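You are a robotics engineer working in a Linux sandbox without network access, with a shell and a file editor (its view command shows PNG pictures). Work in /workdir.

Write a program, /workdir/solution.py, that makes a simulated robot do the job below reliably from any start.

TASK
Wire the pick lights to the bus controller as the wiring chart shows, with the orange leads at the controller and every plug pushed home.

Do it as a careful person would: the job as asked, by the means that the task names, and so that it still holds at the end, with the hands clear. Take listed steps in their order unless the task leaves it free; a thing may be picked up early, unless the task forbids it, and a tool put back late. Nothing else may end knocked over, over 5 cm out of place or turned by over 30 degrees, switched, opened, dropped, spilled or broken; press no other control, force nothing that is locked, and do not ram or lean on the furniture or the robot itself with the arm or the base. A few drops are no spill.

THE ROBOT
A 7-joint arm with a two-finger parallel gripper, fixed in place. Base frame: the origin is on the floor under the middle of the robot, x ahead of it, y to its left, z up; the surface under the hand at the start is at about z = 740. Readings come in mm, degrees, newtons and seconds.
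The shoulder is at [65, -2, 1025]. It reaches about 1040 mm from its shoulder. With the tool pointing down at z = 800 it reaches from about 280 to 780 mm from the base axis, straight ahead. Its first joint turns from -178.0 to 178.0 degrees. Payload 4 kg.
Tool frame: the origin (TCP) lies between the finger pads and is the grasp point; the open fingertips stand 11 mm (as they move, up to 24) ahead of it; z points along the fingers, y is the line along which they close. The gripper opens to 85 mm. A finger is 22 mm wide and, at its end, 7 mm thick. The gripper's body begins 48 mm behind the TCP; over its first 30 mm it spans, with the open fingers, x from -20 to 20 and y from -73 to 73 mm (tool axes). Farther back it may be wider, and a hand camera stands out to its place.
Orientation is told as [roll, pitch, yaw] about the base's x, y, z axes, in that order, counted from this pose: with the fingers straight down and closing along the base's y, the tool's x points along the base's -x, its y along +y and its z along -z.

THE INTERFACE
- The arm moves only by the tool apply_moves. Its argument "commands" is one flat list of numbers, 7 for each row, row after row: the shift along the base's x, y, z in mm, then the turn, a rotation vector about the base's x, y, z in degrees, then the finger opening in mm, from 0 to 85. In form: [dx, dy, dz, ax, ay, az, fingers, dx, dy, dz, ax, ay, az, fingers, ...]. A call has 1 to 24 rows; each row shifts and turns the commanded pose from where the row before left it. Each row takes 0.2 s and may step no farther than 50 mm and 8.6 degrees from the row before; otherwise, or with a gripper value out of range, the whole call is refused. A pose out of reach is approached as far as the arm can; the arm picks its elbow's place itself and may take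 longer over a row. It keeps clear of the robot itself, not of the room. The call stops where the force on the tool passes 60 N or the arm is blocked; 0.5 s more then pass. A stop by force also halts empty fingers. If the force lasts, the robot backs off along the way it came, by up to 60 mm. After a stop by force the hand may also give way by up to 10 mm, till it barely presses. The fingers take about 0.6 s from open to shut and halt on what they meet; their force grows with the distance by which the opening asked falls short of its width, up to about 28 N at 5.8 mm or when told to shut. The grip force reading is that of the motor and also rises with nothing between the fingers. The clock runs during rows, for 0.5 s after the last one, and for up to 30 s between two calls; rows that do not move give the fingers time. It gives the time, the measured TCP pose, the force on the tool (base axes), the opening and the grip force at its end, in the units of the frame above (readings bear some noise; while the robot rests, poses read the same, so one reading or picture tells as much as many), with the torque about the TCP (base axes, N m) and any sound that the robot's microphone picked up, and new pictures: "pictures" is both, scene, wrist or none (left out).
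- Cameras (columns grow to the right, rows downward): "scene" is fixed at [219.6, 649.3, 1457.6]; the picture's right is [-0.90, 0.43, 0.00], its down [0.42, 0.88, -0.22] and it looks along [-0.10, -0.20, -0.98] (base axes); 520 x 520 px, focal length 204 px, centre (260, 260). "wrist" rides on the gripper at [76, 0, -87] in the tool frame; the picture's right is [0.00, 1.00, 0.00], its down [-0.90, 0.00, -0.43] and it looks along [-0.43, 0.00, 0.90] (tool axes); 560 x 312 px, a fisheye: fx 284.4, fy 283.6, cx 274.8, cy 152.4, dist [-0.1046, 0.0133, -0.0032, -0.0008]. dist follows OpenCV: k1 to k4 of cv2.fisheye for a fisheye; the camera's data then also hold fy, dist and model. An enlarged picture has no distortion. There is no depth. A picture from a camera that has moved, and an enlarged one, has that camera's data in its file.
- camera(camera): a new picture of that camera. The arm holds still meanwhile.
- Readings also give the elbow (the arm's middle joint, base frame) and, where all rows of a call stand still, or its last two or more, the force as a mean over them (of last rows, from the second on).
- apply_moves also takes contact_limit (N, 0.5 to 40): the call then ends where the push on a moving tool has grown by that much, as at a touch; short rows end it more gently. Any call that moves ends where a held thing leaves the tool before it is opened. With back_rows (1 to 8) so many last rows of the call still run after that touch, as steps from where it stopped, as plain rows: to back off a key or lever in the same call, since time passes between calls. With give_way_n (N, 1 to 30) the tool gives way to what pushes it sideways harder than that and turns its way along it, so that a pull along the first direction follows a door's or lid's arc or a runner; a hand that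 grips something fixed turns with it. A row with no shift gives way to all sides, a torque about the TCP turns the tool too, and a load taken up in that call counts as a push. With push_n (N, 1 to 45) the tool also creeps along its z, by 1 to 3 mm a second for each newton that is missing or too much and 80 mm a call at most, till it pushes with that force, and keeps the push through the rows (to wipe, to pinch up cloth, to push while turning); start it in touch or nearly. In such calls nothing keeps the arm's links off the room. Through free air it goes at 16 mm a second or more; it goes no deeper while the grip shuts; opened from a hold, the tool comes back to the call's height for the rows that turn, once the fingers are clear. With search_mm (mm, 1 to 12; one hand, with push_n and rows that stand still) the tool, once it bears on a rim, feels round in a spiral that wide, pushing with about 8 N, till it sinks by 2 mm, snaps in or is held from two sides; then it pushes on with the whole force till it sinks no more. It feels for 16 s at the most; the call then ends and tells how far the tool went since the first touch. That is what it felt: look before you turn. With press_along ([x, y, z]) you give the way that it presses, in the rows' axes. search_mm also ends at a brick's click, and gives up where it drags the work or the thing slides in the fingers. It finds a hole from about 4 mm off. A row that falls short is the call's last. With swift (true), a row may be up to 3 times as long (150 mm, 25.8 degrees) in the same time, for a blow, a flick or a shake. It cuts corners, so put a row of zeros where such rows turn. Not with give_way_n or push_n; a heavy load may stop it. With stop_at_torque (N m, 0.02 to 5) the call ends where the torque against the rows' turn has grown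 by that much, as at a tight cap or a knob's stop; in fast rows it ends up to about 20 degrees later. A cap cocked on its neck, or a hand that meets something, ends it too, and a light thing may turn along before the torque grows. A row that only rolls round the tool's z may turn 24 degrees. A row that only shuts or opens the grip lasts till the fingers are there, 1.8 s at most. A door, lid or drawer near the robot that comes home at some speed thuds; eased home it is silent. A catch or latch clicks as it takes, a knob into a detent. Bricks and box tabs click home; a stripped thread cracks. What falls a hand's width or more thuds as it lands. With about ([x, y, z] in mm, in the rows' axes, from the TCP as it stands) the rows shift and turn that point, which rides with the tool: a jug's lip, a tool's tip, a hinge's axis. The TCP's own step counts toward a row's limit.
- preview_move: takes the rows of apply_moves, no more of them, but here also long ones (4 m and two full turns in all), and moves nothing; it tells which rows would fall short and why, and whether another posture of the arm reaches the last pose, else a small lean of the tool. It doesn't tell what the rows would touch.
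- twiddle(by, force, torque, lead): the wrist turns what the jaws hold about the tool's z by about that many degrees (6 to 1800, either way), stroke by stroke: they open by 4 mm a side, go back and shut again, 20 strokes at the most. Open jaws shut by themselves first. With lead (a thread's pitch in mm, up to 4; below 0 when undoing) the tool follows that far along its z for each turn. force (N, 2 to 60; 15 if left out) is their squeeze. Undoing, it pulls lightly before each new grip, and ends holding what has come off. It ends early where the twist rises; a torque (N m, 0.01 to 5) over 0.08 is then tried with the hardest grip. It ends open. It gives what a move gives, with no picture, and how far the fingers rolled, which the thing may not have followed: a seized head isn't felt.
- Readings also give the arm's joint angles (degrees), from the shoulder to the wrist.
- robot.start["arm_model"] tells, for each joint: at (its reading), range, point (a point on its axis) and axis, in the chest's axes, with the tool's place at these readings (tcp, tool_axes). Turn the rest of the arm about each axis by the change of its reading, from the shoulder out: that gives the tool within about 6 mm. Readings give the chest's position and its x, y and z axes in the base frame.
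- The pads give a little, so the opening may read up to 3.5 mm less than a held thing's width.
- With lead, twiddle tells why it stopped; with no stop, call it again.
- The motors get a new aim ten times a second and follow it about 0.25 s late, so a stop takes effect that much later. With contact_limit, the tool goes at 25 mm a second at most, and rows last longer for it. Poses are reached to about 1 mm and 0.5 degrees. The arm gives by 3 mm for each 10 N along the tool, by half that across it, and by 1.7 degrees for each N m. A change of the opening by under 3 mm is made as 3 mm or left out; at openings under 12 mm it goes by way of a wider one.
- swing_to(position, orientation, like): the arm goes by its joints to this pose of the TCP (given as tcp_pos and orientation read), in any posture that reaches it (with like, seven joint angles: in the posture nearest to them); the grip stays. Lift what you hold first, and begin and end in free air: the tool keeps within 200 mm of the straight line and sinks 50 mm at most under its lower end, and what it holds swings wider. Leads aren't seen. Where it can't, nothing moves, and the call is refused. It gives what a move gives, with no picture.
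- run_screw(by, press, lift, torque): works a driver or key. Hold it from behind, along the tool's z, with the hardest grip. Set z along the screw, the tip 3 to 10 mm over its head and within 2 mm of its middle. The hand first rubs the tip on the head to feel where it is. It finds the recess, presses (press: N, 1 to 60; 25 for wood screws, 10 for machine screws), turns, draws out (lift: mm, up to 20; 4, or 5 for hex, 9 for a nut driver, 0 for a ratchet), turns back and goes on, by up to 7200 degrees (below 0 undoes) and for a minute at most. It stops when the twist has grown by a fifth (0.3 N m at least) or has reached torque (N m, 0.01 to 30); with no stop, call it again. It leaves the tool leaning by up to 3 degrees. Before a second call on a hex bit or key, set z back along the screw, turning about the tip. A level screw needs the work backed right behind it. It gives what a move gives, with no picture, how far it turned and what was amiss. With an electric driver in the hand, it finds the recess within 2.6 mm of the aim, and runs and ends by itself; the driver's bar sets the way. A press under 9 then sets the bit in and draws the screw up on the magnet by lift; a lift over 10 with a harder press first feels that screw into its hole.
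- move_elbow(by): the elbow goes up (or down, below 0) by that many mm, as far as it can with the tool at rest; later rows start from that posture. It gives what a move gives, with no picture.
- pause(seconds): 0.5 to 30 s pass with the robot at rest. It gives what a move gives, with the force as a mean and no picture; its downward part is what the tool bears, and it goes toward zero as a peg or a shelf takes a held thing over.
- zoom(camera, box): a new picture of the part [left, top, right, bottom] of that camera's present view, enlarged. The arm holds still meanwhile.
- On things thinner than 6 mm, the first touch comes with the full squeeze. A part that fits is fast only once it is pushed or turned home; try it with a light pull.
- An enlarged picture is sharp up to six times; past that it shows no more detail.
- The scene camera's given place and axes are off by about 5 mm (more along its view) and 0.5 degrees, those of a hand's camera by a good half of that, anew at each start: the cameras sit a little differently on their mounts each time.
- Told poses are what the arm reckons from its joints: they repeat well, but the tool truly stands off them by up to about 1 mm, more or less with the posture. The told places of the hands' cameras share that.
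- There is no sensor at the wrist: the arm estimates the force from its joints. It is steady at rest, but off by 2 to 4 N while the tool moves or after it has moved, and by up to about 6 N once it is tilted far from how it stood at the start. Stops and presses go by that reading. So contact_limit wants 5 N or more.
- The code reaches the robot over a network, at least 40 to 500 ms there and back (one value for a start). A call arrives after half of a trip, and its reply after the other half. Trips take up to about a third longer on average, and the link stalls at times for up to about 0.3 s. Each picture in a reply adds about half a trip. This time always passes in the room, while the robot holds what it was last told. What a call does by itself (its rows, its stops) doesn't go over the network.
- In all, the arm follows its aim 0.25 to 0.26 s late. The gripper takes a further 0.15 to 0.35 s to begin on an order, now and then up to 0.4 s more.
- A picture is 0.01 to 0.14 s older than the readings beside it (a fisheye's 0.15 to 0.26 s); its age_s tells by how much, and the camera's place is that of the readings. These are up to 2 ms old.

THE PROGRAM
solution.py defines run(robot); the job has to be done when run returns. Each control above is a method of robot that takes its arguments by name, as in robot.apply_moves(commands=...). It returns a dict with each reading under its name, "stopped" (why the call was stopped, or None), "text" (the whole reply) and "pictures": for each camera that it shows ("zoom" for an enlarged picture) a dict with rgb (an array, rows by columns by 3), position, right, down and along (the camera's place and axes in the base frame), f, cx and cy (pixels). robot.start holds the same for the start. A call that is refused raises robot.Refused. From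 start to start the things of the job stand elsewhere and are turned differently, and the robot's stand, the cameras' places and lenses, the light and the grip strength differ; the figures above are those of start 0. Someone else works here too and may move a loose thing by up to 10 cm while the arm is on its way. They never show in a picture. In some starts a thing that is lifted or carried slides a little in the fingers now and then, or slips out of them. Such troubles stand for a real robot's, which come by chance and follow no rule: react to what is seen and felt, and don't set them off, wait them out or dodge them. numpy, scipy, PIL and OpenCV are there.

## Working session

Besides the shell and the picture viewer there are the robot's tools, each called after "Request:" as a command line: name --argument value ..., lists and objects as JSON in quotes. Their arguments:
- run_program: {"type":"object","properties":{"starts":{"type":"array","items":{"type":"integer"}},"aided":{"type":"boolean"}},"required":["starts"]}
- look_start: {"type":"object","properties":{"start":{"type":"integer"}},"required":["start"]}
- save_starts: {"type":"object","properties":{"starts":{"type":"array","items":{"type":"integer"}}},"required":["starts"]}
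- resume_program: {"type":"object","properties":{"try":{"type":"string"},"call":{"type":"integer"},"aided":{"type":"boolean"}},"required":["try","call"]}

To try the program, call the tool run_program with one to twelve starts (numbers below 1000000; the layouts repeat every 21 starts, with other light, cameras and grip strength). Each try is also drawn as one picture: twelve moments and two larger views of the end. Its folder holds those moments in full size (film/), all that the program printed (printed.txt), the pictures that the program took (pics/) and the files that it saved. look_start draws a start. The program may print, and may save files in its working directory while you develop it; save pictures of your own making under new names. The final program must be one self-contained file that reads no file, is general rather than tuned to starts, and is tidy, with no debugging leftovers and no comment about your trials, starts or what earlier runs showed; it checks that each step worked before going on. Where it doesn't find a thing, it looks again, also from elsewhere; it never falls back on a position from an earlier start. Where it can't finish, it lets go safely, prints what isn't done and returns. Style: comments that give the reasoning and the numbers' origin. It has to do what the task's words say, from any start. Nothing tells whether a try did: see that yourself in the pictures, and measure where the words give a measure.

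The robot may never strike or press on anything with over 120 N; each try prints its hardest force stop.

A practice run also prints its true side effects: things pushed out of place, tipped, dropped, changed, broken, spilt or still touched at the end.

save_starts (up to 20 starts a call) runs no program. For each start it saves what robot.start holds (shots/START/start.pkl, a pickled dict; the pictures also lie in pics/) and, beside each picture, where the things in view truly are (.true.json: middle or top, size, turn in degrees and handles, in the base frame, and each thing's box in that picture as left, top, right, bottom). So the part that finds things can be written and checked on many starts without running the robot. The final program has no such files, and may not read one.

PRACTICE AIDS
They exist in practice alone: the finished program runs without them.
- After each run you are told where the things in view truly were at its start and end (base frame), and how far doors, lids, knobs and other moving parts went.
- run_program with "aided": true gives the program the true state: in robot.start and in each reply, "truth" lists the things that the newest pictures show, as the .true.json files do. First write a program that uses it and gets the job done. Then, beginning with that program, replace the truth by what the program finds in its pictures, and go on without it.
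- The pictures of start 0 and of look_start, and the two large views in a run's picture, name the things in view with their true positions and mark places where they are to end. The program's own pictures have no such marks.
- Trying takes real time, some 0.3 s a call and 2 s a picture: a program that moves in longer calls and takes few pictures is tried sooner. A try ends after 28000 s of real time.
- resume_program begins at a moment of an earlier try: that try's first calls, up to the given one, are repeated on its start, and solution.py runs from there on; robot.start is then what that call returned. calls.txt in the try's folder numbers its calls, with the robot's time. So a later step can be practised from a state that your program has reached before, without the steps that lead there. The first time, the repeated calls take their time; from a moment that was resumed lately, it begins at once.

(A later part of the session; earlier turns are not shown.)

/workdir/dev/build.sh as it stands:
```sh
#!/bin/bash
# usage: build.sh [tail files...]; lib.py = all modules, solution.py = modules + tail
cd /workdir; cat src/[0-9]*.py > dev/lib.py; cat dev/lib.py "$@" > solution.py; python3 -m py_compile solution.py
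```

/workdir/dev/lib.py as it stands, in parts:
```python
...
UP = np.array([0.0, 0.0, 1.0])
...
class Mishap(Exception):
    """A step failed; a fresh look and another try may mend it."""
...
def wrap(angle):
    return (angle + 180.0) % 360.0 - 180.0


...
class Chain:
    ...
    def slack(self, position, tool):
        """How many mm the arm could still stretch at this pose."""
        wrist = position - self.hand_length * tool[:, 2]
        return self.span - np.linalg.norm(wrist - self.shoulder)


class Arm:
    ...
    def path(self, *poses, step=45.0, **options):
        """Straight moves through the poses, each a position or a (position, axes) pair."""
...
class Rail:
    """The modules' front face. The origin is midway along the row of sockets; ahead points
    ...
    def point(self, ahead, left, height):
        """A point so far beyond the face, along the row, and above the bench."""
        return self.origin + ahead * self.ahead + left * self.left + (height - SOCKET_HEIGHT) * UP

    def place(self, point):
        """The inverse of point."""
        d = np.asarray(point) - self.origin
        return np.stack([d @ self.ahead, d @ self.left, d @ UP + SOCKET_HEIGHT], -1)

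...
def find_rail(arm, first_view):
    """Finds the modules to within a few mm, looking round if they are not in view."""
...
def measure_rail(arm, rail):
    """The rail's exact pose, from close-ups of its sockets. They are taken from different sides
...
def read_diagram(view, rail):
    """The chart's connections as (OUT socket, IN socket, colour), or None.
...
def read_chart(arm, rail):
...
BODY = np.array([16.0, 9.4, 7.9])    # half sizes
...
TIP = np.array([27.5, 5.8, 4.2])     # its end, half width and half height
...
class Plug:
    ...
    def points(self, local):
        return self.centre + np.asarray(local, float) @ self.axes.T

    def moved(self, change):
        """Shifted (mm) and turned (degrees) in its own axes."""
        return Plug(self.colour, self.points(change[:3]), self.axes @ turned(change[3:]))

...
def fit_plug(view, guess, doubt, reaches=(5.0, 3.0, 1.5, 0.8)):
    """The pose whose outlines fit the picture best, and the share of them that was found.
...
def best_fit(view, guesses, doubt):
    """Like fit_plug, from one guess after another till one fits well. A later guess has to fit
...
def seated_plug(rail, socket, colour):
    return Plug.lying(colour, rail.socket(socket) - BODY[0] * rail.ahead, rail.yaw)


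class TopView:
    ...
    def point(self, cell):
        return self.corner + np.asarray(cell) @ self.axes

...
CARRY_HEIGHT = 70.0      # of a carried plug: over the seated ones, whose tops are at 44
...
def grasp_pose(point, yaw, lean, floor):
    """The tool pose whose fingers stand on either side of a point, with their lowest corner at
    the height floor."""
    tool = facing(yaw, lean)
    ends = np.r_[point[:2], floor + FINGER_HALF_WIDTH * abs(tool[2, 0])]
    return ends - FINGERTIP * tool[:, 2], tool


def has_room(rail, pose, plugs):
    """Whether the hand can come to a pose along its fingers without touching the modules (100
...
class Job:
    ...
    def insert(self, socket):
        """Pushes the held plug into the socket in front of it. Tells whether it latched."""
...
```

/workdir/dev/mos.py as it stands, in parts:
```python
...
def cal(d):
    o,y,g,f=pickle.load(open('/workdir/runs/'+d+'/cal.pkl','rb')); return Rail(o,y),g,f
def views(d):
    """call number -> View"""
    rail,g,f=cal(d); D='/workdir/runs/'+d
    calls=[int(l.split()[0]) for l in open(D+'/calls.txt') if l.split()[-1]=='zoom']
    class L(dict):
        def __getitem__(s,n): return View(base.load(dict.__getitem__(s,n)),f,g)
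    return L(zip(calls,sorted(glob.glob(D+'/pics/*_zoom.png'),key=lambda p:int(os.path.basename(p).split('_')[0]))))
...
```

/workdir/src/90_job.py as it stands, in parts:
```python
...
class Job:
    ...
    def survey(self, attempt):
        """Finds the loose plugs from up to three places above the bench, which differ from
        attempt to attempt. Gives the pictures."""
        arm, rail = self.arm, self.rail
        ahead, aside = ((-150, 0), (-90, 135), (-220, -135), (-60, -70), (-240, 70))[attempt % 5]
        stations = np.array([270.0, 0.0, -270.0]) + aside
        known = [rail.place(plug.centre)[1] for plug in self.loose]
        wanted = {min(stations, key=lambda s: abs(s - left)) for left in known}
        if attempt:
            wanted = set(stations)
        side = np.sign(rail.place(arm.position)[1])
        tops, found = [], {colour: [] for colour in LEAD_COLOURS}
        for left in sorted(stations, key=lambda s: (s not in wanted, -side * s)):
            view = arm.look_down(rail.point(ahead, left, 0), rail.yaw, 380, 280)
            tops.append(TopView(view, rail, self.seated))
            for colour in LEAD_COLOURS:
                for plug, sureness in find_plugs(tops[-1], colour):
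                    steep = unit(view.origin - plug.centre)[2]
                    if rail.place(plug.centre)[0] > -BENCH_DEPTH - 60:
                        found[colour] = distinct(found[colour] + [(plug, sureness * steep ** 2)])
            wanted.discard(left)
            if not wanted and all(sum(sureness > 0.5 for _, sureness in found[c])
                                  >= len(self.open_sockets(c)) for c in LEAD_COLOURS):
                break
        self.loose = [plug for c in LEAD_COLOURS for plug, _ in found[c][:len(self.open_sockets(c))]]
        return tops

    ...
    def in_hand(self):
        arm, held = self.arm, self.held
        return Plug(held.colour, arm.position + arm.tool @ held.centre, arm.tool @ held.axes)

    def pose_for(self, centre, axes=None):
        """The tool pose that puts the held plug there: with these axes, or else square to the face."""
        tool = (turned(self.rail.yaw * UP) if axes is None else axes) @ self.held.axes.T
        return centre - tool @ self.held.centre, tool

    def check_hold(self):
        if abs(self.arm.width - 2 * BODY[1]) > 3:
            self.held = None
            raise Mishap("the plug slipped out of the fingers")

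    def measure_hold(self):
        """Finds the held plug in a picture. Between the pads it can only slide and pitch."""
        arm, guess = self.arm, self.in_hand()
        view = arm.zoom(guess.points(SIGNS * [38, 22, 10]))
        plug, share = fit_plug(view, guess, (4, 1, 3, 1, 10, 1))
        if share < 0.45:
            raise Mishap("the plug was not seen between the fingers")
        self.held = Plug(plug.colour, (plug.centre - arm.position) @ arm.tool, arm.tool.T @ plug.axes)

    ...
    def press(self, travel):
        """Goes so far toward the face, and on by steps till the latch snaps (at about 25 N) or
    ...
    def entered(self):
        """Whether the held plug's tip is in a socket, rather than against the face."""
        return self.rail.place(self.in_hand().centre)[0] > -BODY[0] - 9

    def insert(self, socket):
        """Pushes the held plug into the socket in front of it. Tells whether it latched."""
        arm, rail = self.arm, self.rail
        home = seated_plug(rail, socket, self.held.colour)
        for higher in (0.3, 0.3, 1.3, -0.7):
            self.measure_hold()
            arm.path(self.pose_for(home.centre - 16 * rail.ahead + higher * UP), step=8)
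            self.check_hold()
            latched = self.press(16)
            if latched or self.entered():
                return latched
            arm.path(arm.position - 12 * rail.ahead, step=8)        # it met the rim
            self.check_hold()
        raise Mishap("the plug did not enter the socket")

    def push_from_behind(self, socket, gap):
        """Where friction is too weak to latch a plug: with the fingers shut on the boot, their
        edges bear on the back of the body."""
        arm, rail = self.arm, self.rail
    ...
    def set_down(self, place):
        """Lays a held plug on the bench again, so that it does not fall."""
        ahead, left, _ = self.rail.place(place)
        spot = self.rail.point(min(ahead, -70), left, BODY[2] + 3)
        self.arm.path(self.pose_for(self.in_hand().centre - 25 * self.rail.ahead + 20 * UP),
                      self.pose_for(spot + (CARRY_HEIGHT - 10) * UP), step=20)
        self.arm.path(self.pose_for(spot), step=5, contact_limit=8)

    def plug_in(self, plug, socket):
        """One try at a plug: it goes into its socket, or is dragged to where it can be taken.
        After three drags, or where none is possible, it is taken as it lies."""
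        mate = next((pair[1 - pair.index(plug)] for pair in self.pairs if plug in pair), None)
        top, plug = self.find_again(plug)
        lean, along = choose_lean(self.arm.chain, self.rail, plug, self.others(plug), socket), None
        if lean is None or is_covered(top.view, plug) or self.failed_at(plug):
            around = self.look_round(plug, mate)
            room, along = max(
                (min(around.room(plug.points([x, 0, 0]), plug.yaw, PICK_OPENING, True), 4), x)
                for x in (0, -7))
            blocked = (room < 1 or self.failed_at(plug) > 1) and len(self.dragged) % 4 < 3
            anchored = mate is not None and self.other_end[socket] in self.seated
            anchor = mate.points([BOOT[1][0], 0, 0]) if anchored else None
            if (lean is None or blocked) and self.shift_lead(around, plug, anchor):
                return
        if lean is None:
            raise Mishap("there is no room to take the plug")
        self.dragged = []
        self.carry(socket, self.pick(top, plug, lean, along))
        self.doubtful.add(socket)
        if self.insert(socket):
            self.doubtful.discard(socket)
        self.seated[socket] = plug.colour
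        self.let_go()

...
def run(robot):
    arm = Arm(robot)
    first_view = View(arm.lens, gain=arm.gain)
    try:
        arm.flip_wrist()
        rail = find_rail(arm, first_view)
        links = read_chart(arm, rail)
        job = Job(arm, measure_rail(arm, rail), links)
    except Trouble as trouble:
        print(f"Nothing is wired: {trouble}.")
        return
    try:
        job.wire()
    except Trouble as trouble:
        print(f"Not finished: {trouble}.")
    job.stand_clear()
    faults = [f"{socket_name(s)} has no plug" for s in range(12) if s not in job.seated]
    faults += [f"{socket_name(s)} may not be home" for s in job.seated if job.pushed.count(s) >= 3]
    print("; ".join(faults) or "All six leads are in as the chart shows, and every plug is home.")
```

```bash
cd /workdir && cat > dev/t9.py <<'EOF'
import sys; sys.path.insert(0,'/workdir/dev')
from t7 import *
from multiprocessing import Pool
def holds(d):
    out=[]; z=None
    for l in open('/workdir/runs/%s/dev.txt'%d):
        m=re.match(r'   #(\d+) zoom',l)
        if m: z=int(m.group(1))
        elif l.startswith('next_step'): sock=int(re.search(r'-> (\d+)',l).group(1))
        elif l.startswith(('measure_hold','MISHAP in measure_hold')): out.append((z,sock,l.strip()))
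    return out
def one(d):
    try: rail,g,f=cal(d)
    except FileNotFoundError: return []
    V=views(d); out=[]
    for n,sock,line in holds(d):
        col='orange' if sock in (0,1,3,4) else 'teal'; v=V[n]
        guess=seated_plug(rail,sock,col).moved(np.r_[-23.5,np.zeros(5)]); row=[]
        slips=[(0,0,0),(-7,0,0),(0,-6,0),(0,0,15),(0,0,-15),(7,0,0),(0,6,0),(0,-6,15),(0,-6,-15)]
        for p,s in (fit_plug(v,guess,(4,1,3,1,10,1)),best_fit(v,(guess.moved(np.array([x,0,z,0,t,0.])) for x,z,t in slips),(4,1,3,1,10,1))):
            row+=[*(p.centre-guess.centre)@guess.axes,wrap(p.yaw-rail.yaw),np.degrees(np.arcsin(p.axes[2,1])),np.degrees(np.arcsin(p.axes[2,0])),s]
        out.append((d,n,row))
    return out
if __name__=='__main__':
    ds=[os.path.basename(p) for p in sorted(glob.glob('/workdir/runs/01[45]_*'))]
    R=sum(Pool(2).map(one,ds),[]); T=np.array([r[2] for r in R]); np.set_printoptions(suppress=True,linewidth=200,precision=2)
    print(np.percentile(T[:,7:],[0,2,10,50,90,98,100],axis=0).T)
    for d,n,r in R:
        r=np.array(r)
        if np.abs(r[7:10]-r[:3]).max()>1 or r[13]<0.7 or abs(r[12])>5: print(d,n,r[:6].round(1),r[6].round(2),r[7:13].round(1),r[13].round(2))
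EOF
python dev/t9.py
```

```text
[[ -3.44  -1.39  -0.54   0.58   1.63   2.64   6.83]
 [ -2.4   -1.36  -0.77   0.02   1.13   1.44   2.22]
 [ -9.97  -5.29  -1.58  -0.37   0.76   1.62   2.99]
 [ -1.9   -0.5   -0.33  -0.01   0.22   0.4    0.91]
 [ -0.4   -0.21  -0.13  -0.     0.11   0.18   1.04]
 [-32.57  -5.56  -1.74  -0.19   0.8    2.95  22.16]
 [  0.5    0.71   0.73   0.94   0.96   0.96   0.96]]
014_start8 950 [ 6.8 -0.7 -1.1  0.7  0.2 -2.9] 0.53 [ 6.8 -0.7 -1.1  0.7  0.2 -2.9] 0.53
014_start8 955 [ 4.7  0.2 -0.8  0.3  0.2  2.1] 0.5 [ 4.7  0.2 -0.8  0.3  0.2  2.1] 0.5
015_start12 65 [-0.3  2.2 -4.4 -0.8  0.1  1.1] 0.45 [ 3.2  2.2 -9.3 -1.9  1.  22.2] 0.67
015_start12 204 [-1.3 -0.1 -4.  -0.1  0.  -1.3] 0.62 [-1.5 -0.1 -5.5 -0.2 -0.1 -5.8] 0.71
015_start2 283 [-0.4 -0.3 -3.6  0.   0.  -5.2] 0.79 [-0.4 -0.3 -3.6  0.   0.  -5.2] 0.79
015_start6 185 [ 0.5  1.4 -5.5  0.  -0.3 -5.8] 0.82 [ 0.5  1.4 -5.5  0.  -0.3 -5.8] 0.82
015_start8 177 [ 0.4 -0.1 -2.5 -0.  -0.  -5.2] 0.76 [ 0.4 -0.1 -2.5 -0.  -0.  -5.2] 0.76
015_start9 68 [-1.6  0.5 -1.2 -0.2  0.   5.2] 0.52 [ -3.2   0.4  -5.8  -0.3   0.  -11.4] 0.78
015_start9 73 [-1.3 -0.8 -0.4 -0.1  0.1  1.4] 0.51 [ -3.1  -0.9  -5.4  -0.1   0.1 -15.9] 0.76
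015_start9 81 [ -1.1  -2.3  -1.4   0.2   0.1 -18. ] 0.53 [ -3.4  -2.4  -5.    0.1  -0.  -32.6] 0.83
015_start9 111 [-0.5 -0.1 -5.8  0.2 -0.  -2. ] 0.52 [  1.1   0.1 -10.    0.9  -0.1  -7.6] 0.81
```

```bash
cd /workdir && python dev/mos.py 0.7 4 015_start12:55,58,65,70 && grep -v "^find_plugs" runs/015_start12/dev.txt | sed -n '/#58 /,/#76 /p' | sed 's/ J [-0-9 ]*/ /' | cut -c1-130
```

```text
   #58 zoom
locate   (-51,-140,8|-15) 0.91 roll -1 pitch 0 
   #59 t86 apply -60.5 -137.6 51.0 F 1 0 -0 w 27.6 0.1 
   #60 t87 apply -56.5 -138.8 28.9 F 1 -0 0 w 27.6 0.0 
   #61 t89 apply -56.5 -139.0 29.0 F 1 -1 1 w 18.7 39.8 
   #62 t90 apply -64.4 -138.4 90.5 F 0 -1 -1 w 19.2 39.8 
   #63 t92 apply -71.0 -272.7 90.6 F 1 -0 -1 w 19.2 39.7 
   #64 t94 apply -44.0 -272.7 56.3 F 1 0 -0 w 19.2 39.8 
   #65 zoom
MISHAP in measure_hold the plug was not seen between the fingers
   #66 t97 apply -75.7 -142.1 92.0 F 1 -0 -0 w 19.2 40.4 
   #67 t100 apply -74.3 -140.3 42.4 F 2 -0 0 w 19.2 39.6 STOP stopped in row 13: the force on the tool changed by as much as was a
   #68 t102 apply -75.1 -140.9 42.5 F 2 -0 -0 w 28.1 0.1 
   #69 t104 apply -95.3 -140.1 135.7 F 1 -1 1 w 28.1 0.2 
   #70 t105 apply -21.5 -200.3 172.7 F 0 0 -1 w 28.1 0.1 
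   #71 zoom
   #72 t106 apply -56.8 -149.4 198.5 F 3 -0 0 w 28.1 0.0 
   #73 zoom
gaps {11: None} 
   #74 t108 apply -113.1 -270.5 299.8 F 2 0 -1 w 28.1 0.0 
   #75 zoom
   #76 t111 apply -112.2 -1.0 299.7 F 1 -0 -1 w 28.1 0.0 
```

View /workdir/v/a.png

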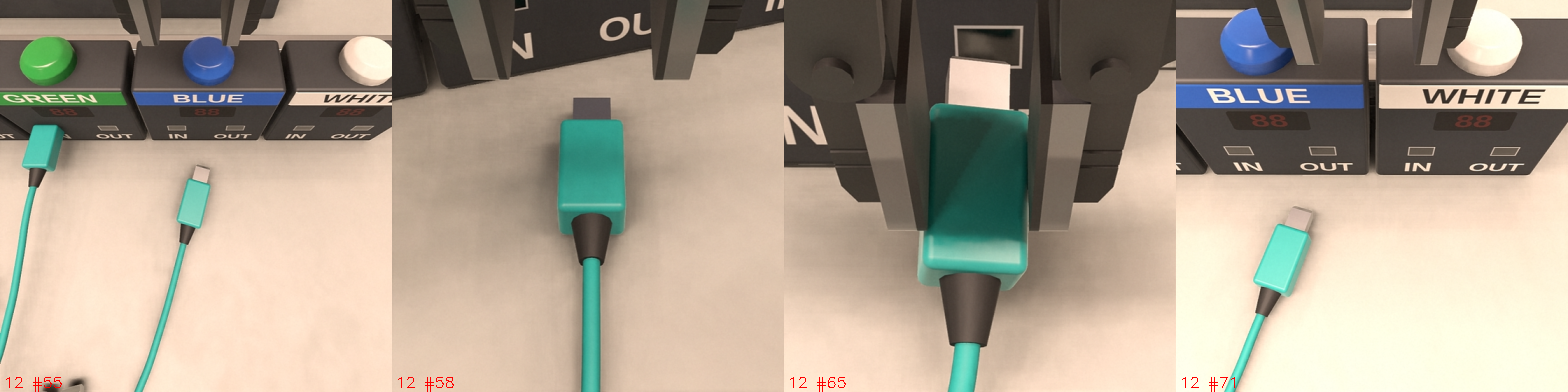

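```bash
cd /workdir && python - <<'EOF'
p='src/90_job.py'; s=open(p).read()
def rep(a,b):
    global s
    assert s.count(a)==1,a
    s=s.replace(a,b)
rep('''        plug, share = fit_plug(view, guess, (4, 1, 3, 1, 10, 1))
        if share < 0.45:
''','''        slips = itertools.product((0, -7, 7), [0], (0, -6), [0], (0, 15, -15), [0])
        plug, share = best_fit(view, map(guess.moved, np.array(list(slips))), (4, 1, 3, 1, 10, 1))
        if share < 0.55:
''')
rep('''        """Whether the held plug's tip is in a socket, rather than against the face."""
        return self.rail.place(self.in_hand().centre)[0] > -BODY[0] - 9
''','''        """Whether the held plug's tip is deep enough in a socket to stay there."""
        return self.rail.place(self.in_hand().points([TIP[0], 0, 0]))[0] > 4
''')
rep('''        """Pushes the held plug into the socket in front of it. Tells whether it latched."""
''','''        """Pushes the held plug into the socket in front of it. Tells whether it latched. A plug
        that meets the rim may slide in the fingers, so only a picture tells where it is then."""
''')
rep('''            self.measure_hold()
            arm.path(self.pose_for(home.centre - 16 * rail.ahead + higher * UP), step=8)
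            self.check_hold()
            latched = self.press(16)
            if latched or self.entered():
                return latched
            arm.path(arm.position - 12 * rail.ahead, step=8)        # it met the rim
''','''            self.measure_hold()
            at_latch = self.pose_for(home.centre - 5 * rail.ahead)
            if arm.chain.slack(*at_latch) < 8 or not has_room(rail, at_latch, []):
                raise Mishap("the plug has slid too far in the fingers")
            arm.path(self.pose_for(home.centre - 16 * rail.ahead + higher * UP), step=8)
            self.check_hold()
            if self.press(16):
                return True
            self.measure_hold()
            if self.entered():
                return False
            arm.path(arm.position - 12 * rail.ahead, step=8)
''')
a=s.index('        ahead, left, _ = self.rail.place(place)\n'); b=s.index('    def plug_in')
s=s[:a]+'''        arm, rail = self.arm, self.rail
        ahead, left, _ = rail.place(place)
        spot, _ = self.pose_for(rail.point(min(ahead, -70), left, BODY[2] + 3), self.in_hand().axes)
        clear = arm.position - 15 * rail.ahead
        arm.path(clear, clear - 10 * rail.ahead + 30 * UP, spot + (CARRY_HEIGHT - 10) * UP, step=20)
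        arm.path(spot, step=5, contact_limit=8)

'''+s[b:]
rep('''        rail = find_rail(arm, first_view)
        links = read_chart(arm, rail)
        job = Job(arm, measure_rail(arm, rail), links)
''','''        rail = measure_rail(arm, find_rail(arm, first_view))
        job = Job(arm, rail, read_chart(arm, rail))
''')
open(p,'w').write(s)
EOF
dev/build.sh dev/spy.py; python - <<'EOF'
import sys; sys.path.insert(0,'dev')
from mos import *
rail=Rail([400,500,776],45)
home=seated_plug(rail,3,'teal').centre-5*rail.ahead
for lean in (-3,0,3,6,12,20,36,45):
    row=[]
    for slide in (-7,0,2,4,6,8):
        pose=grasp_pose(home+slide*rail.ahead,45,lean,home[2]-6); row.append(has_room(rail,pose,[]))
    print(lean,row)
EOF
python - <<'EOF'
import sys; sys.path.insert(0,'/workdir/dev')
from mos import *
for d in sorted(glob.glob('/workdir/runs/015_*')):
    d=os.path.basename(d)
    try: rail,g,f=cal(d)
    except FileNotFoundError: continue
    V=views(d); print(d, read_diagram(V[min(V)],rail)==[(1,4,'orange'),(3,0,'orange'),(5,8,'teal'),(7,2,'teal'),(9,10,'teal'),(11,6,'teal')],end='; ')
EOF
```

```text
-3 [True, False, False, False, False, False]
0 [True, False, False, False, False, False]
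3 [True, True, False, False, False, False]
6 [True, True, True, False, False, False]
12 [True, True, True, True, True, False]
20 [True, True, True, True, True, False]
36 [True, True, True, True, True, True]
45 [True, True, True, True, True, True]
015_start10 True; 015_start12 True; 015_start14 True; 015_start15 True; 015_start16 True; 015_start2 True; 015_start3 True; 015_start6 True; 015_start7 True; 015_start8 True; 015_start9 True; 
```

Request:
run_program --starts '[4,9,11,18,21,22,23,24,26,27,29,33]'

```text
start 4: the program ran to its end; ended at 589 s after 410 calls; force stops 0; side effects: none; picture: runs/016_start4/film.png
truly, at the start (base frame, mm): orange lead middle [180.0, 616.0, 745.0]; orange plug middle [232.0, 724.0, 748.0], turned -48.0 degrees; orange plug middle [276.0, 675.0, 748.0], turned -48.0 degrees; teal lead middle [215.0, 355.0, 744.0]; teal plug middle [299.0, 437.0, 748.0], turned -62.0 degrees; teal plug middle [330.0, 379.0, 748.0], turned -62.0 degrees; teal lead middle [534.0, 82.0, 744.0]; teal plug middle [605.0, 176.0, 748.0], turned -51.0 degrees; teal plug middle [643.0, 124.0, 748.0], turned -55.0 degrees; teal lead middle [540.0, 197.0, 744.0]; teal plug middle [572.0, 310.0, 748.0], turned -32.0 degrees; teal plug middle [628.0, 275.0, 748.0], turned -32.0 degrees; teal lead middle [401.0, 357.0, 744.0]; teal plug middle [439.0, 468.0, 748.0], turned -35.0 degrees; teal plug middle [492.0, 430.0, 748.0], turned -35.0 degrees; orange lead middle [190.0, 511.0, 744.0]
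truly, at the end (base frame, mm): orange lead middle [307.0, 543.0, 763.0]; orange plug middle [418.0, 556.0, 776.0], turned -45.0 degrees; orange plug middle [315.0, 659.0, 776.0], turned -45.0 degrees; teal lead middle [408.0, 437.0, 764.0]; teal plug middle [386.0, 588.0, 776.0], turned -44.0 degrees; teal plug middle [560.0, 415.0, 776.0], turned -46.0 degrees; teal lead middle [572.0, 247.0, 761.0]; teal plug middle [631.0, 344.0, 776.0], turned -45.0 degrees; teal plug middle [669.0, 306.0, 777.0], turned -45.0 degrees; teal lead middle [549.0, 296.0, 763.0]; teal plug middle [528.0, 447.0, 776.0], turned -44.0 degrees; teal plug middle [701.0, 274.0, 776.0], turned -46.0 degrees; teal lead middle [469.0, 357.0, 759.0]; teal plug middle [489.0, 486.0, 776.0], turned -45.0 degrees; teal plug middle [598.0, 377.0, 776.0], turned -45.0 degrees; orange lead middle [326.0, 498.0, 763.0]
All six leads are in as the chart shows, and every plug is home.
{'round': 5, 'shift': 5}

start 9: the program ran to its end; ended at 555 s after 331 calls; force stops 0; side effects: none; picture: runs/016_start9/film.png
truly, at the start (base frame, mm): orange lead middle [-9.0, 674.0, 744.0]; orange plug middle [93.0, 731.0, 748.0], turned -77.0 degrees; orange plug middle [108.0, 666.0, 748.0], turned -77.0 degrees; teal lead middle [222.0, 404.0, 744.0]; teal plug middle [272.0, 510.0, 748.0], turned -42.0 degrees; teal plug middle [321.0, 466.0, 748.0], turned -41.0 degrees; teal lead middle [513.0, 159.0, 744.0]; teal plug middle [572.0, 260.0, 748.0], turned -46.0 degrees; teal plug middle [617.0, 213.0, 748.0], turned -46.0 degrees; teal lead middle [350.0, 155.0, 744.0]; teal plug middle [378.0, 269.0, 748.0], turned -31.0 degrees; teal plug middle [435.0, 235.0, 748.0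], turned -31.0 degrees; teal lead middle [336.0, 285.0, 744.0]; teal plug middle [382.0, 390.0, 748.0], turned -36.0 degrees; teal plug middle [435.0, 351.0, 748.0], turned -36.0 degrees; orange lead middle [99.0, 501.0, 744.0]
truly, at the end (base frame, mm): orange lead middle [218.0, 536.0, 761.0]; orange plug middle [242.0, 662.0, 776.0], turned -45.0 degrees; orange plug middle [351.0, 554.0, 776.0], turned -45.0 degrees; teal lead middle [302.0, 472.0, 763.0]; teal plug middle [280.0, 624.0, 776.0], turned -44.0 degrees; teal plug middle [454.0, 450.0, 776.0], turned -46.0 degrees; teal lead middle [443.0, 332.0, 764.0]; teal plug middle [421.0, 483.0, 776.0], turned -45.0 degrees; teal plug middle [595.0, 309.0, 776.0], turned -46.0 degrees; teal lead middle [466.0, 282.0, 761.0]; teal plug middle [525.0, 379.0, 776.0], turned -45.0 degrees; teal plug middle [563.0, 341.0, 776.0], turned -45.0 degrees; teal lead middle [359.0, 396.0, 759.0]; teal plug middle [383.0, 521.0, 776.0], turned -45.0 degrees; teal plug middle [492.0, 412.0, 776.0], turned -45.0 degrees; orange lead middle [201.0, 559.0, 760.0]
All six leads are in as the chart shows, and every plug is home.
{'a cable lies over the plug': 1, 'round': 1}

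start 11: the program ran to its end; ended at 540 s after 337 calls; force stops 0; side effects: none; picture: runs/016_start11/film.png
truly, at the start (base frame, mm): orange lead middle [571.0, 288.0, 744.0]; orange plug middle [640.0, 383.0, 748.0], turned -53.0 degrees; orange plug middle [680.0, 330.0, 748.0], turned -53.0 degrees; teal lead middle [554.0, 60.0, 744.0]; teal plug middle [668.0, 84.0, 748.0], turned -95.0 degrees; teal plug middle [663.0, 18.0, 748.0], turned -95.0 degrees; teal lead middle [400.0, -317.0, 743.0]; teal plug middle [514.0, -292.0, 748.0], turned -94.0 degrees; teal plug middle [509.0, -358.0, 748.0], turned -94.0 degrees; teal lead middle [406.0, -142.0, 744.0]; teal plug middle [521.0, -166.0, 748.0], turned -118.0 degrees; teal plug middle [490.0, -224.0, 748.0], turned -118.0 degrees; teal lead middle [535.0, -77.0, 744.0]; teal plug middle [650.0, -96.0, 748.0], turned -116.0 degrees; teal plug middle [621.0, -155.0, 748.0], turned -116.0 degrees; orange lead middle [495.0, 139.0, 744.0]
truly, at the end (base frame, mm): orange lead middle [582.0, 170.0, 761.0]; orange plug middle [689.0, 243.0, 776.0], turned -90.0 degrees; orange plug middle [689.0, 97.0, 776.0], turned -90.0 degrees; teal lead middle [598.0, 20.0, 761.0]; teal plug middle [689.0, 143.0, 776.0], turned -89.0 degrees; teal plug middle [689.0, -103.0, 776.0], turned -91.0 degrees; teal lead middle [579.0, -230.0, 760.0]; teal plug middle [689.0, -203.0, 776.0], turned -90.0 degrees; teal plug middle [689.0, -257.0, 777.0], turned -90.0 degrees; teal lead middle [583.0, -79.0, 760.0]; teal plug middle [689.0, -3.0, 776.0], turned -90.0 degrees; teal plug middle [689.0, -157.0, 776.0], turned -90.0 degrees; teal lead middle [599.0, -180.0, 759.0]; teal plug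 middle [689.0, -57.0, 776.0], turned -89.0 degrees; teal plug middle [689.0, -303.0, 776.0], turned -90.0 degrees; orange lead middle [583.0, 120.0, 759.0]
All six leads are in as the chart shows, and every plug is home.
{'round': 2, 'shift': 2}

start 18: the program ran to its end; ended at 578 s after 367 calls; force stops 0; side effects: none; picture: runs/016_start18/film.png
truly, at the start (base frame, mm): orange lead middle [127.0, 673.0, 744.0]; orange plug middle [200.0, 764.0, 748.0], turned -55.0 degrees; orange plug middle [238.0, 710.0, 748.0], turned -55.0 degrees; teal lead middle [286.0, 379.0, 744.0]; teal plug middle [318.0, 491.0, 748.0], turned -33.0 degrees; teal plug middle [374.0, 456.0, 748.0], turned -33.0 degrees; teal lead middle [538.0, 187.0, 744.0]; teal plug middle [620.0, 270.0, 748.0], turned -61.0 degrees; teal plug middle [652.0, 213.0, 748.0], turned -61.0 degrees; teal lead middle [445.0, 295.0, 745.0]; teal plug middle [546.0, 347.0, 748.0], turned -80.0 degrees; teal plug middle [562.0, 292.0, 748.0], turned -77.0 degrees; teal lead middle [406.0, 347.0, 745.0]; teal plug middle [445.0, 455.0, 748.0], turned -39.0 degrees; teal plug middle [503.0, 416.0, 748.0], turned -38.0 degrees; orange lead middle [237.0, 535.0, 744.0]
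truly, at the end (base frame, mm): orange lead middle [256.0, 567.0, 761.0]; orange plug middle [280.0, 695.0, 776.0], turned -45.0 degrees; orange plug middle [383.0, 592.0, 776.0], turned -45.0 degrees; teal lead middle [433.0, 392.0, 758.0]; teal plug middle [454.0, 521.0, 776.0], turned -44.0 degrees; teal plug middle [563.0, 412.0, 776.0], turned -46.0 degrees; teal lead middle [514.0, 332.0, 763.0]; teal plug middle [492.0, 482.0, 776.0], turned -44.0 degrees; teal plug middle [666.0, 309.0, 776.0], turned -46.0 degrees; teal lead middle [533.0, 287.0, 760.0]; teal plug middle [595.0, 380.0, 776.0], turned -46.0 degrees; teal plug middle [634.0, 341.0, 776.0], turned -46.0 degrees; teal lead middle [372.0, 474.0, 766.0]; teal plug middle [351.0, 624.0, 776.0], turned -44.0 degrees; teal plug middle [524.0, 450.0, 776.0], turned -46.0 degrees; orange lead middle [292.0, 533.0, 759.0]
All six leads are in as the chart shows, and every plug is home.
{'round': 3, 'shift': 3}

start 21: the program ran to its end; ended at 776 s after 470 calls; force stops 0; side effects: none; picture: runs/016_start21/film.png
truly, at the start (base frame, mm): orange lead middle [22.0, 713.0, 744.0]; orange plug middle [128.0, 762.0, 748.0], turned -82.0 degrees; orange plug middle [138.0, 696.0, 748.0], turned -82.0 degrees; teal lead middle [198.0, 507.0, 744.0]; teal plug middle [281.0, 592.0, 748.0], turned -63.0 degrees; teal plug middle [311.0, 533.0, 748.0], turned -63.0 degrees; teal lead middle [425.0, 142.0, 744.0]; teal plug middle [488.0, 241.0, 748.0], turned -49.0 degrees; teal plug middle [531.0, 191.0, 748.0], turned -49.0 degrees; teal lead middle [354.0, 234.0, 744.0]; teal plug middle [414.0, 334.0, 748.0], turned -47.0 degrees; teal plug middle [459.0, 286.0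, 748.0], turned -47.0 degrees; teal lead middle [213.0, 328.0, 744.0]; teal plug middle [298.0, 408.0, 748.0], turned -63.0 degrees; teal plug middle [328.0, 349.0, 748.0], turned -63.0 degrees; orange lead middle [80.0, 513.0, 744.0]
truly, at the end (base frame, mm): orange lead middle [150.0, 603.0, 761.0]; orange plug middle [174.0, 730.0, 776.0], turned -45.0 degrees; orange plug middle [277.0, 627.0, 776.0], turned -45.0 degrees; teal lead middle [265.0, 509.0, 759.0]; teal plug middle [245.0, 659.0, 776.0], turned -44.0 degrees; teal plug middle [418.0, 485.0, 775.0], turned -46.0 degrees; teal lead middle [430.0, 318.0, 760.0]; teal plug middle [489.0, 415.0, 776.0], turned -45.0 degrees; teal plug middle [528.0, 377.0, 776.0], turned -45.0 degrees; teal lead middle [408.0, 367.0, 763.0]; teal plug middle [386.0, 518.0, 776.0], turned -45.0 degrees; teal plug middle [560.0, 344.0, 776.0], turned -46.0 degrees; teal lead middle [325.0, 429.0, 759.0]; teal plug middle [348.0, 556.0, 776.0], turned -45.0 degrees; teal plug middle [457.0, 447.0, 776.0], turned -45.0 degrees; orange lead middle [186.0, 569.0, 759.0]
All six leads are in as the chart shows, and every plug is home.
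{'round': 7, 'shift': 6, 'the fingers came down on som': 1}

start 22: the program ran to its end; ended at 568 s after 356 calls; force stops 0; side effects: none; picture: runs/016_start22/film.png
truly, at the start (base frame, mm): orange lead middle [62.0, 631.0, 744.0]; orange plug middle [131.0, 726.0, 748.0], turned -53.0 degrees; orange plug middle [171.0, 673.0, 748.0], turned -53.0 degrees; teal lead middle [219.0, 397.0, 744.0]; teal plug middle [293.0, 487.0, 748.0], turned -56.0 degrees; teal plug middle [330.0, 433.0, 748.0], turned -56.0 degrees; teal lead middle [610.0, 106.0, 744.0]; teal plug middle [611.0, 223.0, 748.0], turned -17.0 degrees; teal plug middle [674.0, 203.0, 748.0], turned -17.0 degrees; teal lead middle [460.0, 304.0, 744.0]; teal plug middle [554.0, 375.0, 748.0], turned -71.0 degrees; teal plug middle [576.0, 313.0, 748.0], turned -71.0 degrees; teal lead middle [294.0, 287.0, 744.0]; teal plug middle [362.0, 382.0, 748.0], turned -52.0 degrees; teal plug middle [402.0, 330.0, 748.0], turned -52.0 degrees; orange lead middle [260.0, 515.0, 744.0]
truly, at the end (base frame, mm): orange lead middle [256.0, 568.0, 761.0]; orange plug middle [280.0, 695.0, 776.0], turned -45.0 degrees; orange plug middle [383.0, 592.0, 776.0], turned -45.0 degrees; teal lead middle [372.0, 472.0, 766.0]; teal plug middle [351.0, 624.0, 777.0], turned -45.0 degrees; teal plug middle [524.0, 450.0, 776.0], turned -46.0 degrees; teal lead middle [537.0, 282.0, 760.0]; teal plug middle [595.0, 379.0, 776.0], turned -45.0 degrees; teal plug middle [634.0, 341.0, 776.0], turned -45.0 degrees; teal lead middle [515.0, 332.0, 759.0]; teal plug middle [492.0, 483.0, 776.0], turned -44.0 degrees; teal plug middle [666.0, 309.0, 776.0], turned -46.0 degrees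; teal lead middle [433.0, 392.0, 759.0]; teal plug middle [454.0, 521.0, 776.0], turned -45.0 degrees; teal plug middle [563.0, 412.0, 776.0], turned -45.0 degrees; orange lead middle [288.0, 539.0, 760.0]
All six leads are in as the chart shows, and every plug is home.
{'round': 2, 'shift': 2}

start 23: the program ran to its end; ended at 500 s after 351 calls; force stops 0; side effects: none; picture: runs/016_start23/film.png
truly, at the start (base frame, mm): orange lead middle [180.0, 675.0, 744.0]; orange plug middle [255.0, 765.0, 748.0], turned -56.0 degrees; orange plug middle [292.0, 710.0, 748.0], turned -56.0 degrees; teal lead middle [218.0, 369.0, 744.0]; teal plug middle [313.0, 436.0, 748.0], turned -71.0 degrees; teal plug middle [335.0, 374.0, 748.0], turned -71.0 degrees; teal lead middle [513.0, 79.0, 744.0]; teal plug middle [611.0, 143.0, 748.0], turned -73.0 degrees; teal plug middle [630.0, 80.0, 748.0], turned -73.0 degrees; teal lead middle [544.0, 243.0, 744.0]; teal plug middle [610.0, 339.0, 748.0], turned -51.0 degrees; teal plug middle [651.0, 288.0, 748.0], turned -51.0 degrees; teal lead middle [381.0, 337.0, 744.0]; teal plug middle [417.0, 448.0, 748.0], turned -34.0 degrees; teal plug middle [471.0, 411.0, 748.0], turned -34.0 degrees; orange lead middle [223.0, 575.0, 744.0]
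truly, at the end (base frame, mm): orange lead middle [331.0, 495.0, 759.0]; orange plug middle [348.0, 627.0, 776.0], turned -45.0 degrees; orange plug middle [457.0, 518.0, 776.0], turned -44.0 degrees; teal lead middle [467.0, 358.0, 760.0]; teal plug middle [490.0, 485.0, 776.0], turned -45.0 degrees; teal plug middle [598.0, 376.0, 776.0], turned -45.0 degrees; teal lead middle [572.0, 247.0, 760.0]; teal plug middle [631.0, 344.0, 776.0], turned -45.0 degrees; teal plug middle [669.0, 306.0, 776.0], turned -45.0 degrees; teal lead middle [550.0, 297.0, 761.0]; teal plug middle [528.0, 447.0, 776.0], turned -44.0 degrees; teal plug middle [702.0, 273.0, 776.0], turned -46.0 degrees; teal lead middle [408.0, 438.0, 761.0]; teal plug middle [386.0, 589.0, 776.0], turned -44.0 degrees; teal plug middle [560.0, 415.0, 776.0], turned -46.0 degrees; orange lead middle [291.0, 532.0, 760.0]
All six leads are in as the chart shows, and every plug is home.
{'round': 2, 'shift': 2}

start 24: the program ran to its end; ended at 430 s after 318 calls; force stops 0; side effects: none; picture: runs/016_start24/film.png
truly, at the start (base frame, mm): orange lead middle [121.0, 465.0, 744.0]; orange plug middle [121.0, 582.0, 748.0], turned -16.0 degrees; orange plug middle [184.0, 563.0, 748.0], turned -16.0 degrees; teal lead middle [224.0, 309.0, 744.0]; teal plug middle [297.0, 400.0, 748.0], turned -55.0 degrees; teal plug middle [335.0, 346.0, 748.0], turned -55.0 degrees; teal lead middle [507.0, -31.0, 743.0]; teal plug middle [509.0, 86.0, 748.0], turned -17.0 degrees; teal plug middle [572.0, 67.0, 748.0], turned -17.0 degrees; teal lead middle [489.0, 222.0, 744.0]; teal plug middle [573.0, 306.0, 748.0], turned -65.0 degrees; teal plug middle [601.0, 246.0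, 748.0], turned -65.0 degrees; teal lead middle [340.0, 264.0, 744.0]; teal plug middle [441.0, 323.0, 748.0], turned -76.0 degrees; teal plug middle [457.0, 259.0, 748.0], turned -76.0 degrees; orange lead middle [270.0, 443.0, 744.0]
truly, at the end (base frame, mm): orange lead middle [292.0, 461.0, 761.0]; orange plug middle [313.0, 592.0, 776.0], turned -45.0 degrees; orange plug middle [421.0, 483.0, 775.0], turned -45.0 degrees; teal lead middle [372.0, 402.0, 764.0]; teal plug middle [351.0, 553.0, 776.0], turned -44.0 degrees; teal plug middle [525.0, 380.0, 776.0], turned -45.0 degrees; teal lead middle [514.0, 260.0, 765.0]; teal plug middle [493.0, 412.0, 776.0], turned -45.0 degrees; teal plug middle [666.0, 238.0, 776.0], turned -46.0 degrees; teal lead middle [541.0, 207.0, 759.0]; teal plug middle [596.0, 309.0, 776.0], turned -45.0 degrees; teal plug middle [634.0, 271.0, 776.0], turned -45.0 degrees; teal lead middle [434.0, 321.0, 758.0]; teal plug middle [454.0, 450.0, 776.0], turned -45.0 degrees; teal plug middle [563.0, 341.0, 776.0], turned -45.0 degrees; orange lead middle [250.0, 505.0, 758.0]
All six leads are in as the chart shows, and every plug is home.
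{'round': 1}

start 26: the program ran to its end; ended at 541 s after 382 calls; force stops 0; side effects: none; picture: runs/016_start26/film.png
truly, at the start (base frame, mm): orange lead middle [106.0, 747.0, 744.0]; orange plug middle [210.0, 801.0, 748.0], turned -79.0 degrees; orange plug middle [223.0, 736.0, 748.0], turned -79.0 degrees; teal lead middle [346.0, 349.0, 744.0]; teal plug middle [395.0, 456.0, 748.0], turned -41.0 degrees; teal plug middle [445.0, 412.0, 748.0], turned -41.0 degrees; teal lead middle [503.0, 27.0, 742.0]; teal plug middle [570.0, 123.0, 748.0], turned -51.0 degrees; teal plug middle [611.0, 72.0, 748.0], turned -51.0 degrees; teal lead middle [518.0, 208.0, 744.0]; teal plug middle [555.0, 319.0, 748.0], turned -35.0 degrees; teal plug middle [609.0, 281.0, 748.0], turned -35.0 degrees; teal lead middle [418.0, 285.0, 744.0]; teal plug middle [474.0, 388.0, 748.0], turned -45.0 degrees; teal plug middle [521.0, 341.0, 748.0], turned -45.0 degrees; orange lead middle [234.0, 530.0, 744.0]
truly, at the end (base frame, mm): orange lead middle [291.0, 532.0, 761.0]; orange plug middle [315.0, 660.0, 776.0], turned -45.0 degrees; orange plug middle [418.0, 556.0, 776.0], turned -45.0 degrees; teal lead middle [408.0, 438.0, 762.0]; teal plug middle [386.0, 589.0, 776.0], turned -44.0 degrees; teal plug middle [560.0, 415.0, 776.0], turned -46.0 degrees; teal lead middle [571.0, 247.0, 761.0]; teal plug middle [631.0, 344.0, 777.0], turned -45.0 degrees; teal plug middle [669.0, 306.0, 777.0], turned -45.0 degrees; teal lead middle [470.0, 355.0, 760.0]; teal plug middle [489.0, 486.0, 777.0], turned -45.0 degrees; teal plug middle [598.0, 377.0, 776.0], turned -45.0 degrees; teal lead middle [549.0, 296.0, 763.0]; teal plug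 middle [528.0, 447.0, 776.0], turned -44.0 degrees; teal plug middle [701.0, 274.0, 776.0], turned -46.0 degrees; orange lead middle [327.0, 498.0, 760.0]
All six leads are in as the chart shows, and every plug is home.
{'round': 4, 'shift': 3}

start 27: the program ran to its end; ended at 480 s after 345 calls; force stops 0; side effects: none; picture: runs/016_start27/film.png
truly, at the start (base frame, mm): orange lead middle [183.0, 664.0, 744.0]; orange plug middle [256.0, 756.0, 748.0], turned -55.0 degrees; orange plug middle [294.0, 702.0, 748.0], turned -55.0 degrees; teal lead middle [316.0, 456.0, 744.0]; teal plug middle [412.0, 521.0, 748.0], turned -70.0 degrees; teal plug middle [434.0, 459.0, 748.0], turned -74.0 degrees; teal lead middle [713.0, 91.0, 744.0]; teal plug middle [689.0, 206.0, 748.0], turned -5.0 degrees; teal plug middle [755.0, 200.0, 748.0], turned -5.0 degrees; teal lead middle [490.0, 225.0, 744.0]; teal plug middle [582.0, 301.0, 748.0], turned -73.0 degrees; teal plug middle [602.0, 238.0, 748.0], turned -73.0 degrees; teal lead middle [394.0, 240.0, 744.0]; teal plug middle [454.0, 340.0, 748.0], turned -48.0 degrees; teal plug middle [499.0, 291.0, 748.0], turned -48.0 degrees; orange lead middle [183.0, 557.0, 744.0]
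truly, at the end (base frame, mm): orange lead middle [292.0, 532.0, 761.0]; orange plug middle [316.0, 659.0, 776.0], turned -45.0 degrees; orange plug middle [419.0, 556.0, 776.0], turned -45.0 degrees; teal lead middle [409.0, 438.0, 759.0]; teal plug middle [386.0, 589.0, 776.0], turned -44.0 degrees; teal plug middle [560.0, 415.0, 776.0], turned -46.0 degrees; teal lead middle [572.0, 247.0, 760.0]; teal plug middle [631.0, 344.0, 776.0], turned -45.0 degrees; teal plug middle [669.0, 306.0, 776.0], turned -45.0 degrees; teal lead middle [551.0, 295.0, 763.0]; teal plug middle [528.0, 447.0, 776.0], turned -45.0 degrees; teal plug middle [702.0, 273.0, 776.0], turned -46.0 degrees; teal lead middle [469.0, 356.0, 759.0]; teal plug middle [490.0, 485.0, 776.0], turned -45.0 degrees; teal plug middle [598.0, 377.0, 776.0], turned -45.0 degrees; orange lead middle [328.0, 497.0, 759.0]
All six leads are in as the chart shows, and every plug is home.
{'round': 3, 'shift': 2}

start 29: the program ran to its end; ended at 455 s after 329 calls; force stops 0; side effects: none; picture: runs/016_start29/film.png
truly, at the start (base frame, mm): orange lead middle [97.0, 758.0, 744.0]; orange plug middle [182.0, 838.0, 748.0], turned -63.0 degrees; orange plug middle [212.0, 779.0, 748.0], turned -63.0 degrees; teal lead middle [315.0, 430.0, 744.0]; teal plug middle [371.0, 532.0, 748.0], turned -46.0 degrees; teal plug middle [418.0, 485.0, 748.0], turned -46.0 degrees; teal lead middle [556.0, 78.0, 744.0]; teal plug middle [563.0, 194.0, 748.0], turned -20.0 degrees; teal plug middle [625.0, 172.0, 748.0], turned -20.0 degrees; teal lead middle [523.0, 206.0, 744.0]; teal plug middle [544.0, 316.0, 748.0], turned -21.0 degrees; teal plug middle [606.0, 292.0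, 748.0], turned -21.0 degrees; teal lead middle [417.0, 297.0, 744.0]; teal plug middle [463.0, 404.0, 748.0], turned -40.0 degrees; teal plug middle [514.0, 362.0, 748.0], turned -40.0 degrees; orange lead middle [229.0, 502.0, 744.0]
truly, at the end (base frame, mm): orange lead middle [255.0, 568.0, 760.0]; orange plug middle [280.0, 695.0, 776.0], turned -45.0 degrees; orange plug middle [383.0, 592.0, 775.0], turned -45.0 degrees; teal lead middle [373.0, 469.0, 761.0]; teal plug middle [350.0, 621.0, 775.0], turned -41.0 degrees; teal plug middle [524.0, 450.0, 776.0], turned -46.0 degrees; teal lead middle [536.0, 282.0, 761.0]; teal plug middle [595.0, 380.0, 776.0], turned -45.0 degrees; teal plug middle [634.0, 341.0, 777.0], turned -45.0 degrees; teal lead middle [511.0, 335.0, 765.0]; teal plug middle [492.0, 483.0, 776.0], turned -44.0 degrees; teal plug middle [666.0, 309.0, 776.0], turned -46.0 degrees; teal lead middle [434.0, 392.0, 759.0]; teal plug middle [454.0, 521.0, 776.0], turned -45.0 degrees; teal plug middle [563.0, 412.0, 776.0], turned -45.0 degrees; orange lead middle [292.0, 533.0, 759.0]
All six leads are in as the chart shows, and every plug is home.
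{'round': 1, 'shift': 1}

start 33: the program ran to its end; ended at 499 s after 356 calls; force stops 0; side effects: none; picture: runs/016_start33/film.png
truly, at the start (base frame, mm): orange lead middle [98.0, 657.0, 744.0]; orange plug middle [195.0, 723.0, 748.0], turned -72.0 degrees; orange plug middle [215.0, 661.0, 748.0], turned -72.0 degrees; teal lead middle [277.0, 386.0, 744.0]; teal plug middle [345.0, 481.0, 748.0], turned -52.0 degrees; teal plug middle [386.0, 428.0, 748.0], turned -52.0 degrees; teal lead middle [524.0, 23.0, 743.0]; teal plug middle [534.0, 140.0, 748.0], turned -22.0 degrees; teal plug middle [596.0, 116.0, 748.0], turned -22.0 degrees; teal lead middle [313.0, 211.0, 742.0]; teal plug middle [383.0, 305.0, 748.0], turned -53.0 degrees; teal plug middle [422.0, 252.0, 748.0], turned -53.0 degrees; teal lead middle [439.0, 267.0, 744.0]; teal plug middle [455.0, 383.0, 748.0], turned -24.0 degrees; teal plug middle [515.0, 356.0, 748.0], turned -24.0 degrees; orange lead middle [221.0, 502.0, 744.0]
truly, at the end (base frame, mm): orange lead middle [256.0, 568.0, 761.0]; orange plug middle [280.0, 695.0, 776.0], turned -45.0 degrees; orange plug middle [383.0, 592.0, 776.0], turned -45.0 degrees; teal lead middle [372.0, 473.0, 766.0]; teal plug middle [351.0, 624.0, 776.0], turned -45.0 degrees; teal plug middle [524.0, 450.0, 776.0], turned -46.0 degrees; teal lead middle [537.0, 282.0, 761.0]; teal plug middle [595.0, 379.0, 777.0], turned -45.0 degrees; teal plug middle [634.0, 341.0, 777.0], turned -45.0 degrees; teal lead middle [433.0, 392.0, 762.0]; teal plug middle [454.0, 521.0, 776.0], turned -45.0 degrees; teal plug middle [563.0, 412.0, 776.0], turned -45.0 degrees; teal lead middle [515.0, 332.0, 759.0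]; teal plug middle [492.0, 482.0, 776.0], turned -44.0 degrees; teal plug middle [666.0, 309.0, 776.0], turned -45.0 degrees; orange lead middle [292.0, 533.0, 759.0]
All six leads are in as the chart shows, and every plug is home.
{'round': 3, 'shift': 2}
```

```bash
cd /workdir && grep -n -e "heard" -e "^gaps" -e next_step -e plan_shift -e STOP runs/016_start29/dev.txt | sed 's/ J [-0-9 ]*/ /' | cut -c1-170; tail -22 runs/016_start29/dev.txt | sed 's/ J [-0-9 ]*/ /' | cut -c1-170
```

```text
28:next_step ==== (-66,94,8|0) -> 2 [1.4s]
47:   #48 t75 apply -20.5 173.4 56.5 F -16 -5 2 w 18.9 31.5 heard: snap
66:next_step ==== (-61,35,8|-30) -> 7 [1.3s]
85:   #72 t109 apply -19.2 -72.8 56.6 F -16 -1 2 w 18.9 31.7 heard: snap
103:next_step ==== (-71,195,8|26) -> 4 [1.0s]
121:   #95 t140 apply -20.5 73.4 56.1 F -13 -1 3 w 18.9 31.6 heard: snap
139:next_step ==== (-98,251,8|47) -> 1 [1.0s]
157:   #118 t174 apply -20.9 227.6 56.6 F -10 -3 1 w 18.9 32.4 heard: snap
174:next_step ==== (-4,382,8|-16) -> 3 [0.8s]
195:   #144 t211 apply -31.7 127.2 53.4 F -22 -5 1 w 18.9 31.8 heard: snap
212:next_step ==== (-91,315,8|49) -> 0 [0.8s]
230:   #167 t246 apply -20.5 273.6 58.5 F -11 -4 0 w 18.9 31.8 heard: snap
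245:next_step ==== (-86,-125,8|5) -> 8 [0.6s]
263:   #190 t277 apply -17.3 -126.9 57.0 F -11 -1 -0 w 18.9 32.0 heard: snap
276:next_step ==== (-66,-39,8|21) -> 5 [0.6s]
288:plan_shift (-66,-39,8|21) [-55 -36] -> [-34 -14] open 28 
305:next_step ==== (-41,-14,8|19) -> 5 [0.7s]
324:   #232 t332 apply -19.7 27.4 56.1 F -17 -3 2 w 18.9 31.5 heard: snap
337:next_step ==== (-68,-241,8|24) -> 11 
357:   #255 t360 apply -19.1 -272.8 57.0 F -16 -0 2 w 19.2 32.2 heard: snap
367:next_step ==== (-79,-168,8|38) -> 6 
385:   #274 t385 apply -20.4 -26.7 57.4 F -10 -1 0 w 18.9 32.0 heard: snap
395:next_step ==== (-165,-201,8|33) -> 9 
414:   #294 t411 apply -19.2 -172.7 56.2 F -16 -0 1 w 18.9 32.2 heard: snap
424:next_step ==== (-123,-332,8|-56) -> 10 
444:   #315 t438 apply -18.7 -227.0 56.8 F -17 1 1 w 18.9 32.4 heard: snap
459:gaps {0: -0.8, 1: -1.6, 2: 1.8, 3: -0.3, 4: -1.1, 5: -0.9, 6: -0.8, 7: -0.7, 8: -2.3, 9: -2.7, 10: -2.4, 11: -2.3} 
   #311 t434 apply -43.9 -226.4 56.9 F -1 -1 -2 w 18.9 31.8 
   #312 zoom
measure_hold [-0.6 -0.3 21.8] pitch -11.0 
   #313 t435 apply -37.3 -226.5 57.9 F 1 -1 -2 w 18.9 31.8 
   #314 t437 apply -22.4 -227.1 57.1 F -16 1 2 w 18.9 31.9 
   #315 t438 apply -18.7 -227.0 56.8 F -17 1 1 w 18.9 32.4 heard: snap
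   #316 t439 apply -18.9 -226.9 56.5 F -2 0 -2 w 18.9 31.9 
press True 
   #317 t440 apply -17.4 -227.0 58.7 F 1 -0 -2 w 28.1 0.1 
   #318 t442 apply -32.7 -226.9 134.4 F 1 -1 -2 w 28.1 0.0 
   #319 t444 apply -21.8 200.7 174.1 F 2 -1 -2 w 28.1 0.0 
   #320 zoom
   #321 t446 apply -56.4 149.3 198.4 F 1 -0 -0 w 28.1 0.1 
   #322 zoom
   #323 t448 apply -22.1 0.8 173.6 F 2 -1 -2 w 28.1 0.0 
   #324 zoom
   #325 t450 apply -55.8 -49.5 198.5 F 1 -1 -2 w 28.1 0.1 
   #326 zoom
   #327 t451 apply -22.8 -200.3 173.4 F 0 -1 -2 w 28.1 0.0 
   #328 zoom
gaps {0: -0.8, 1: -1.6, 2: 1.8, 3: -0.3, 4: -1.1, 5: -0.9, 6: -0.8, 7: -0.7, 8: -2.3, 9: -2.7, 10: -2.4, 11: -2.3} 
   #329 t454 apply -169.7 -0.7 280.1 F 0 -2 -2 w 28.1 0.0 
```

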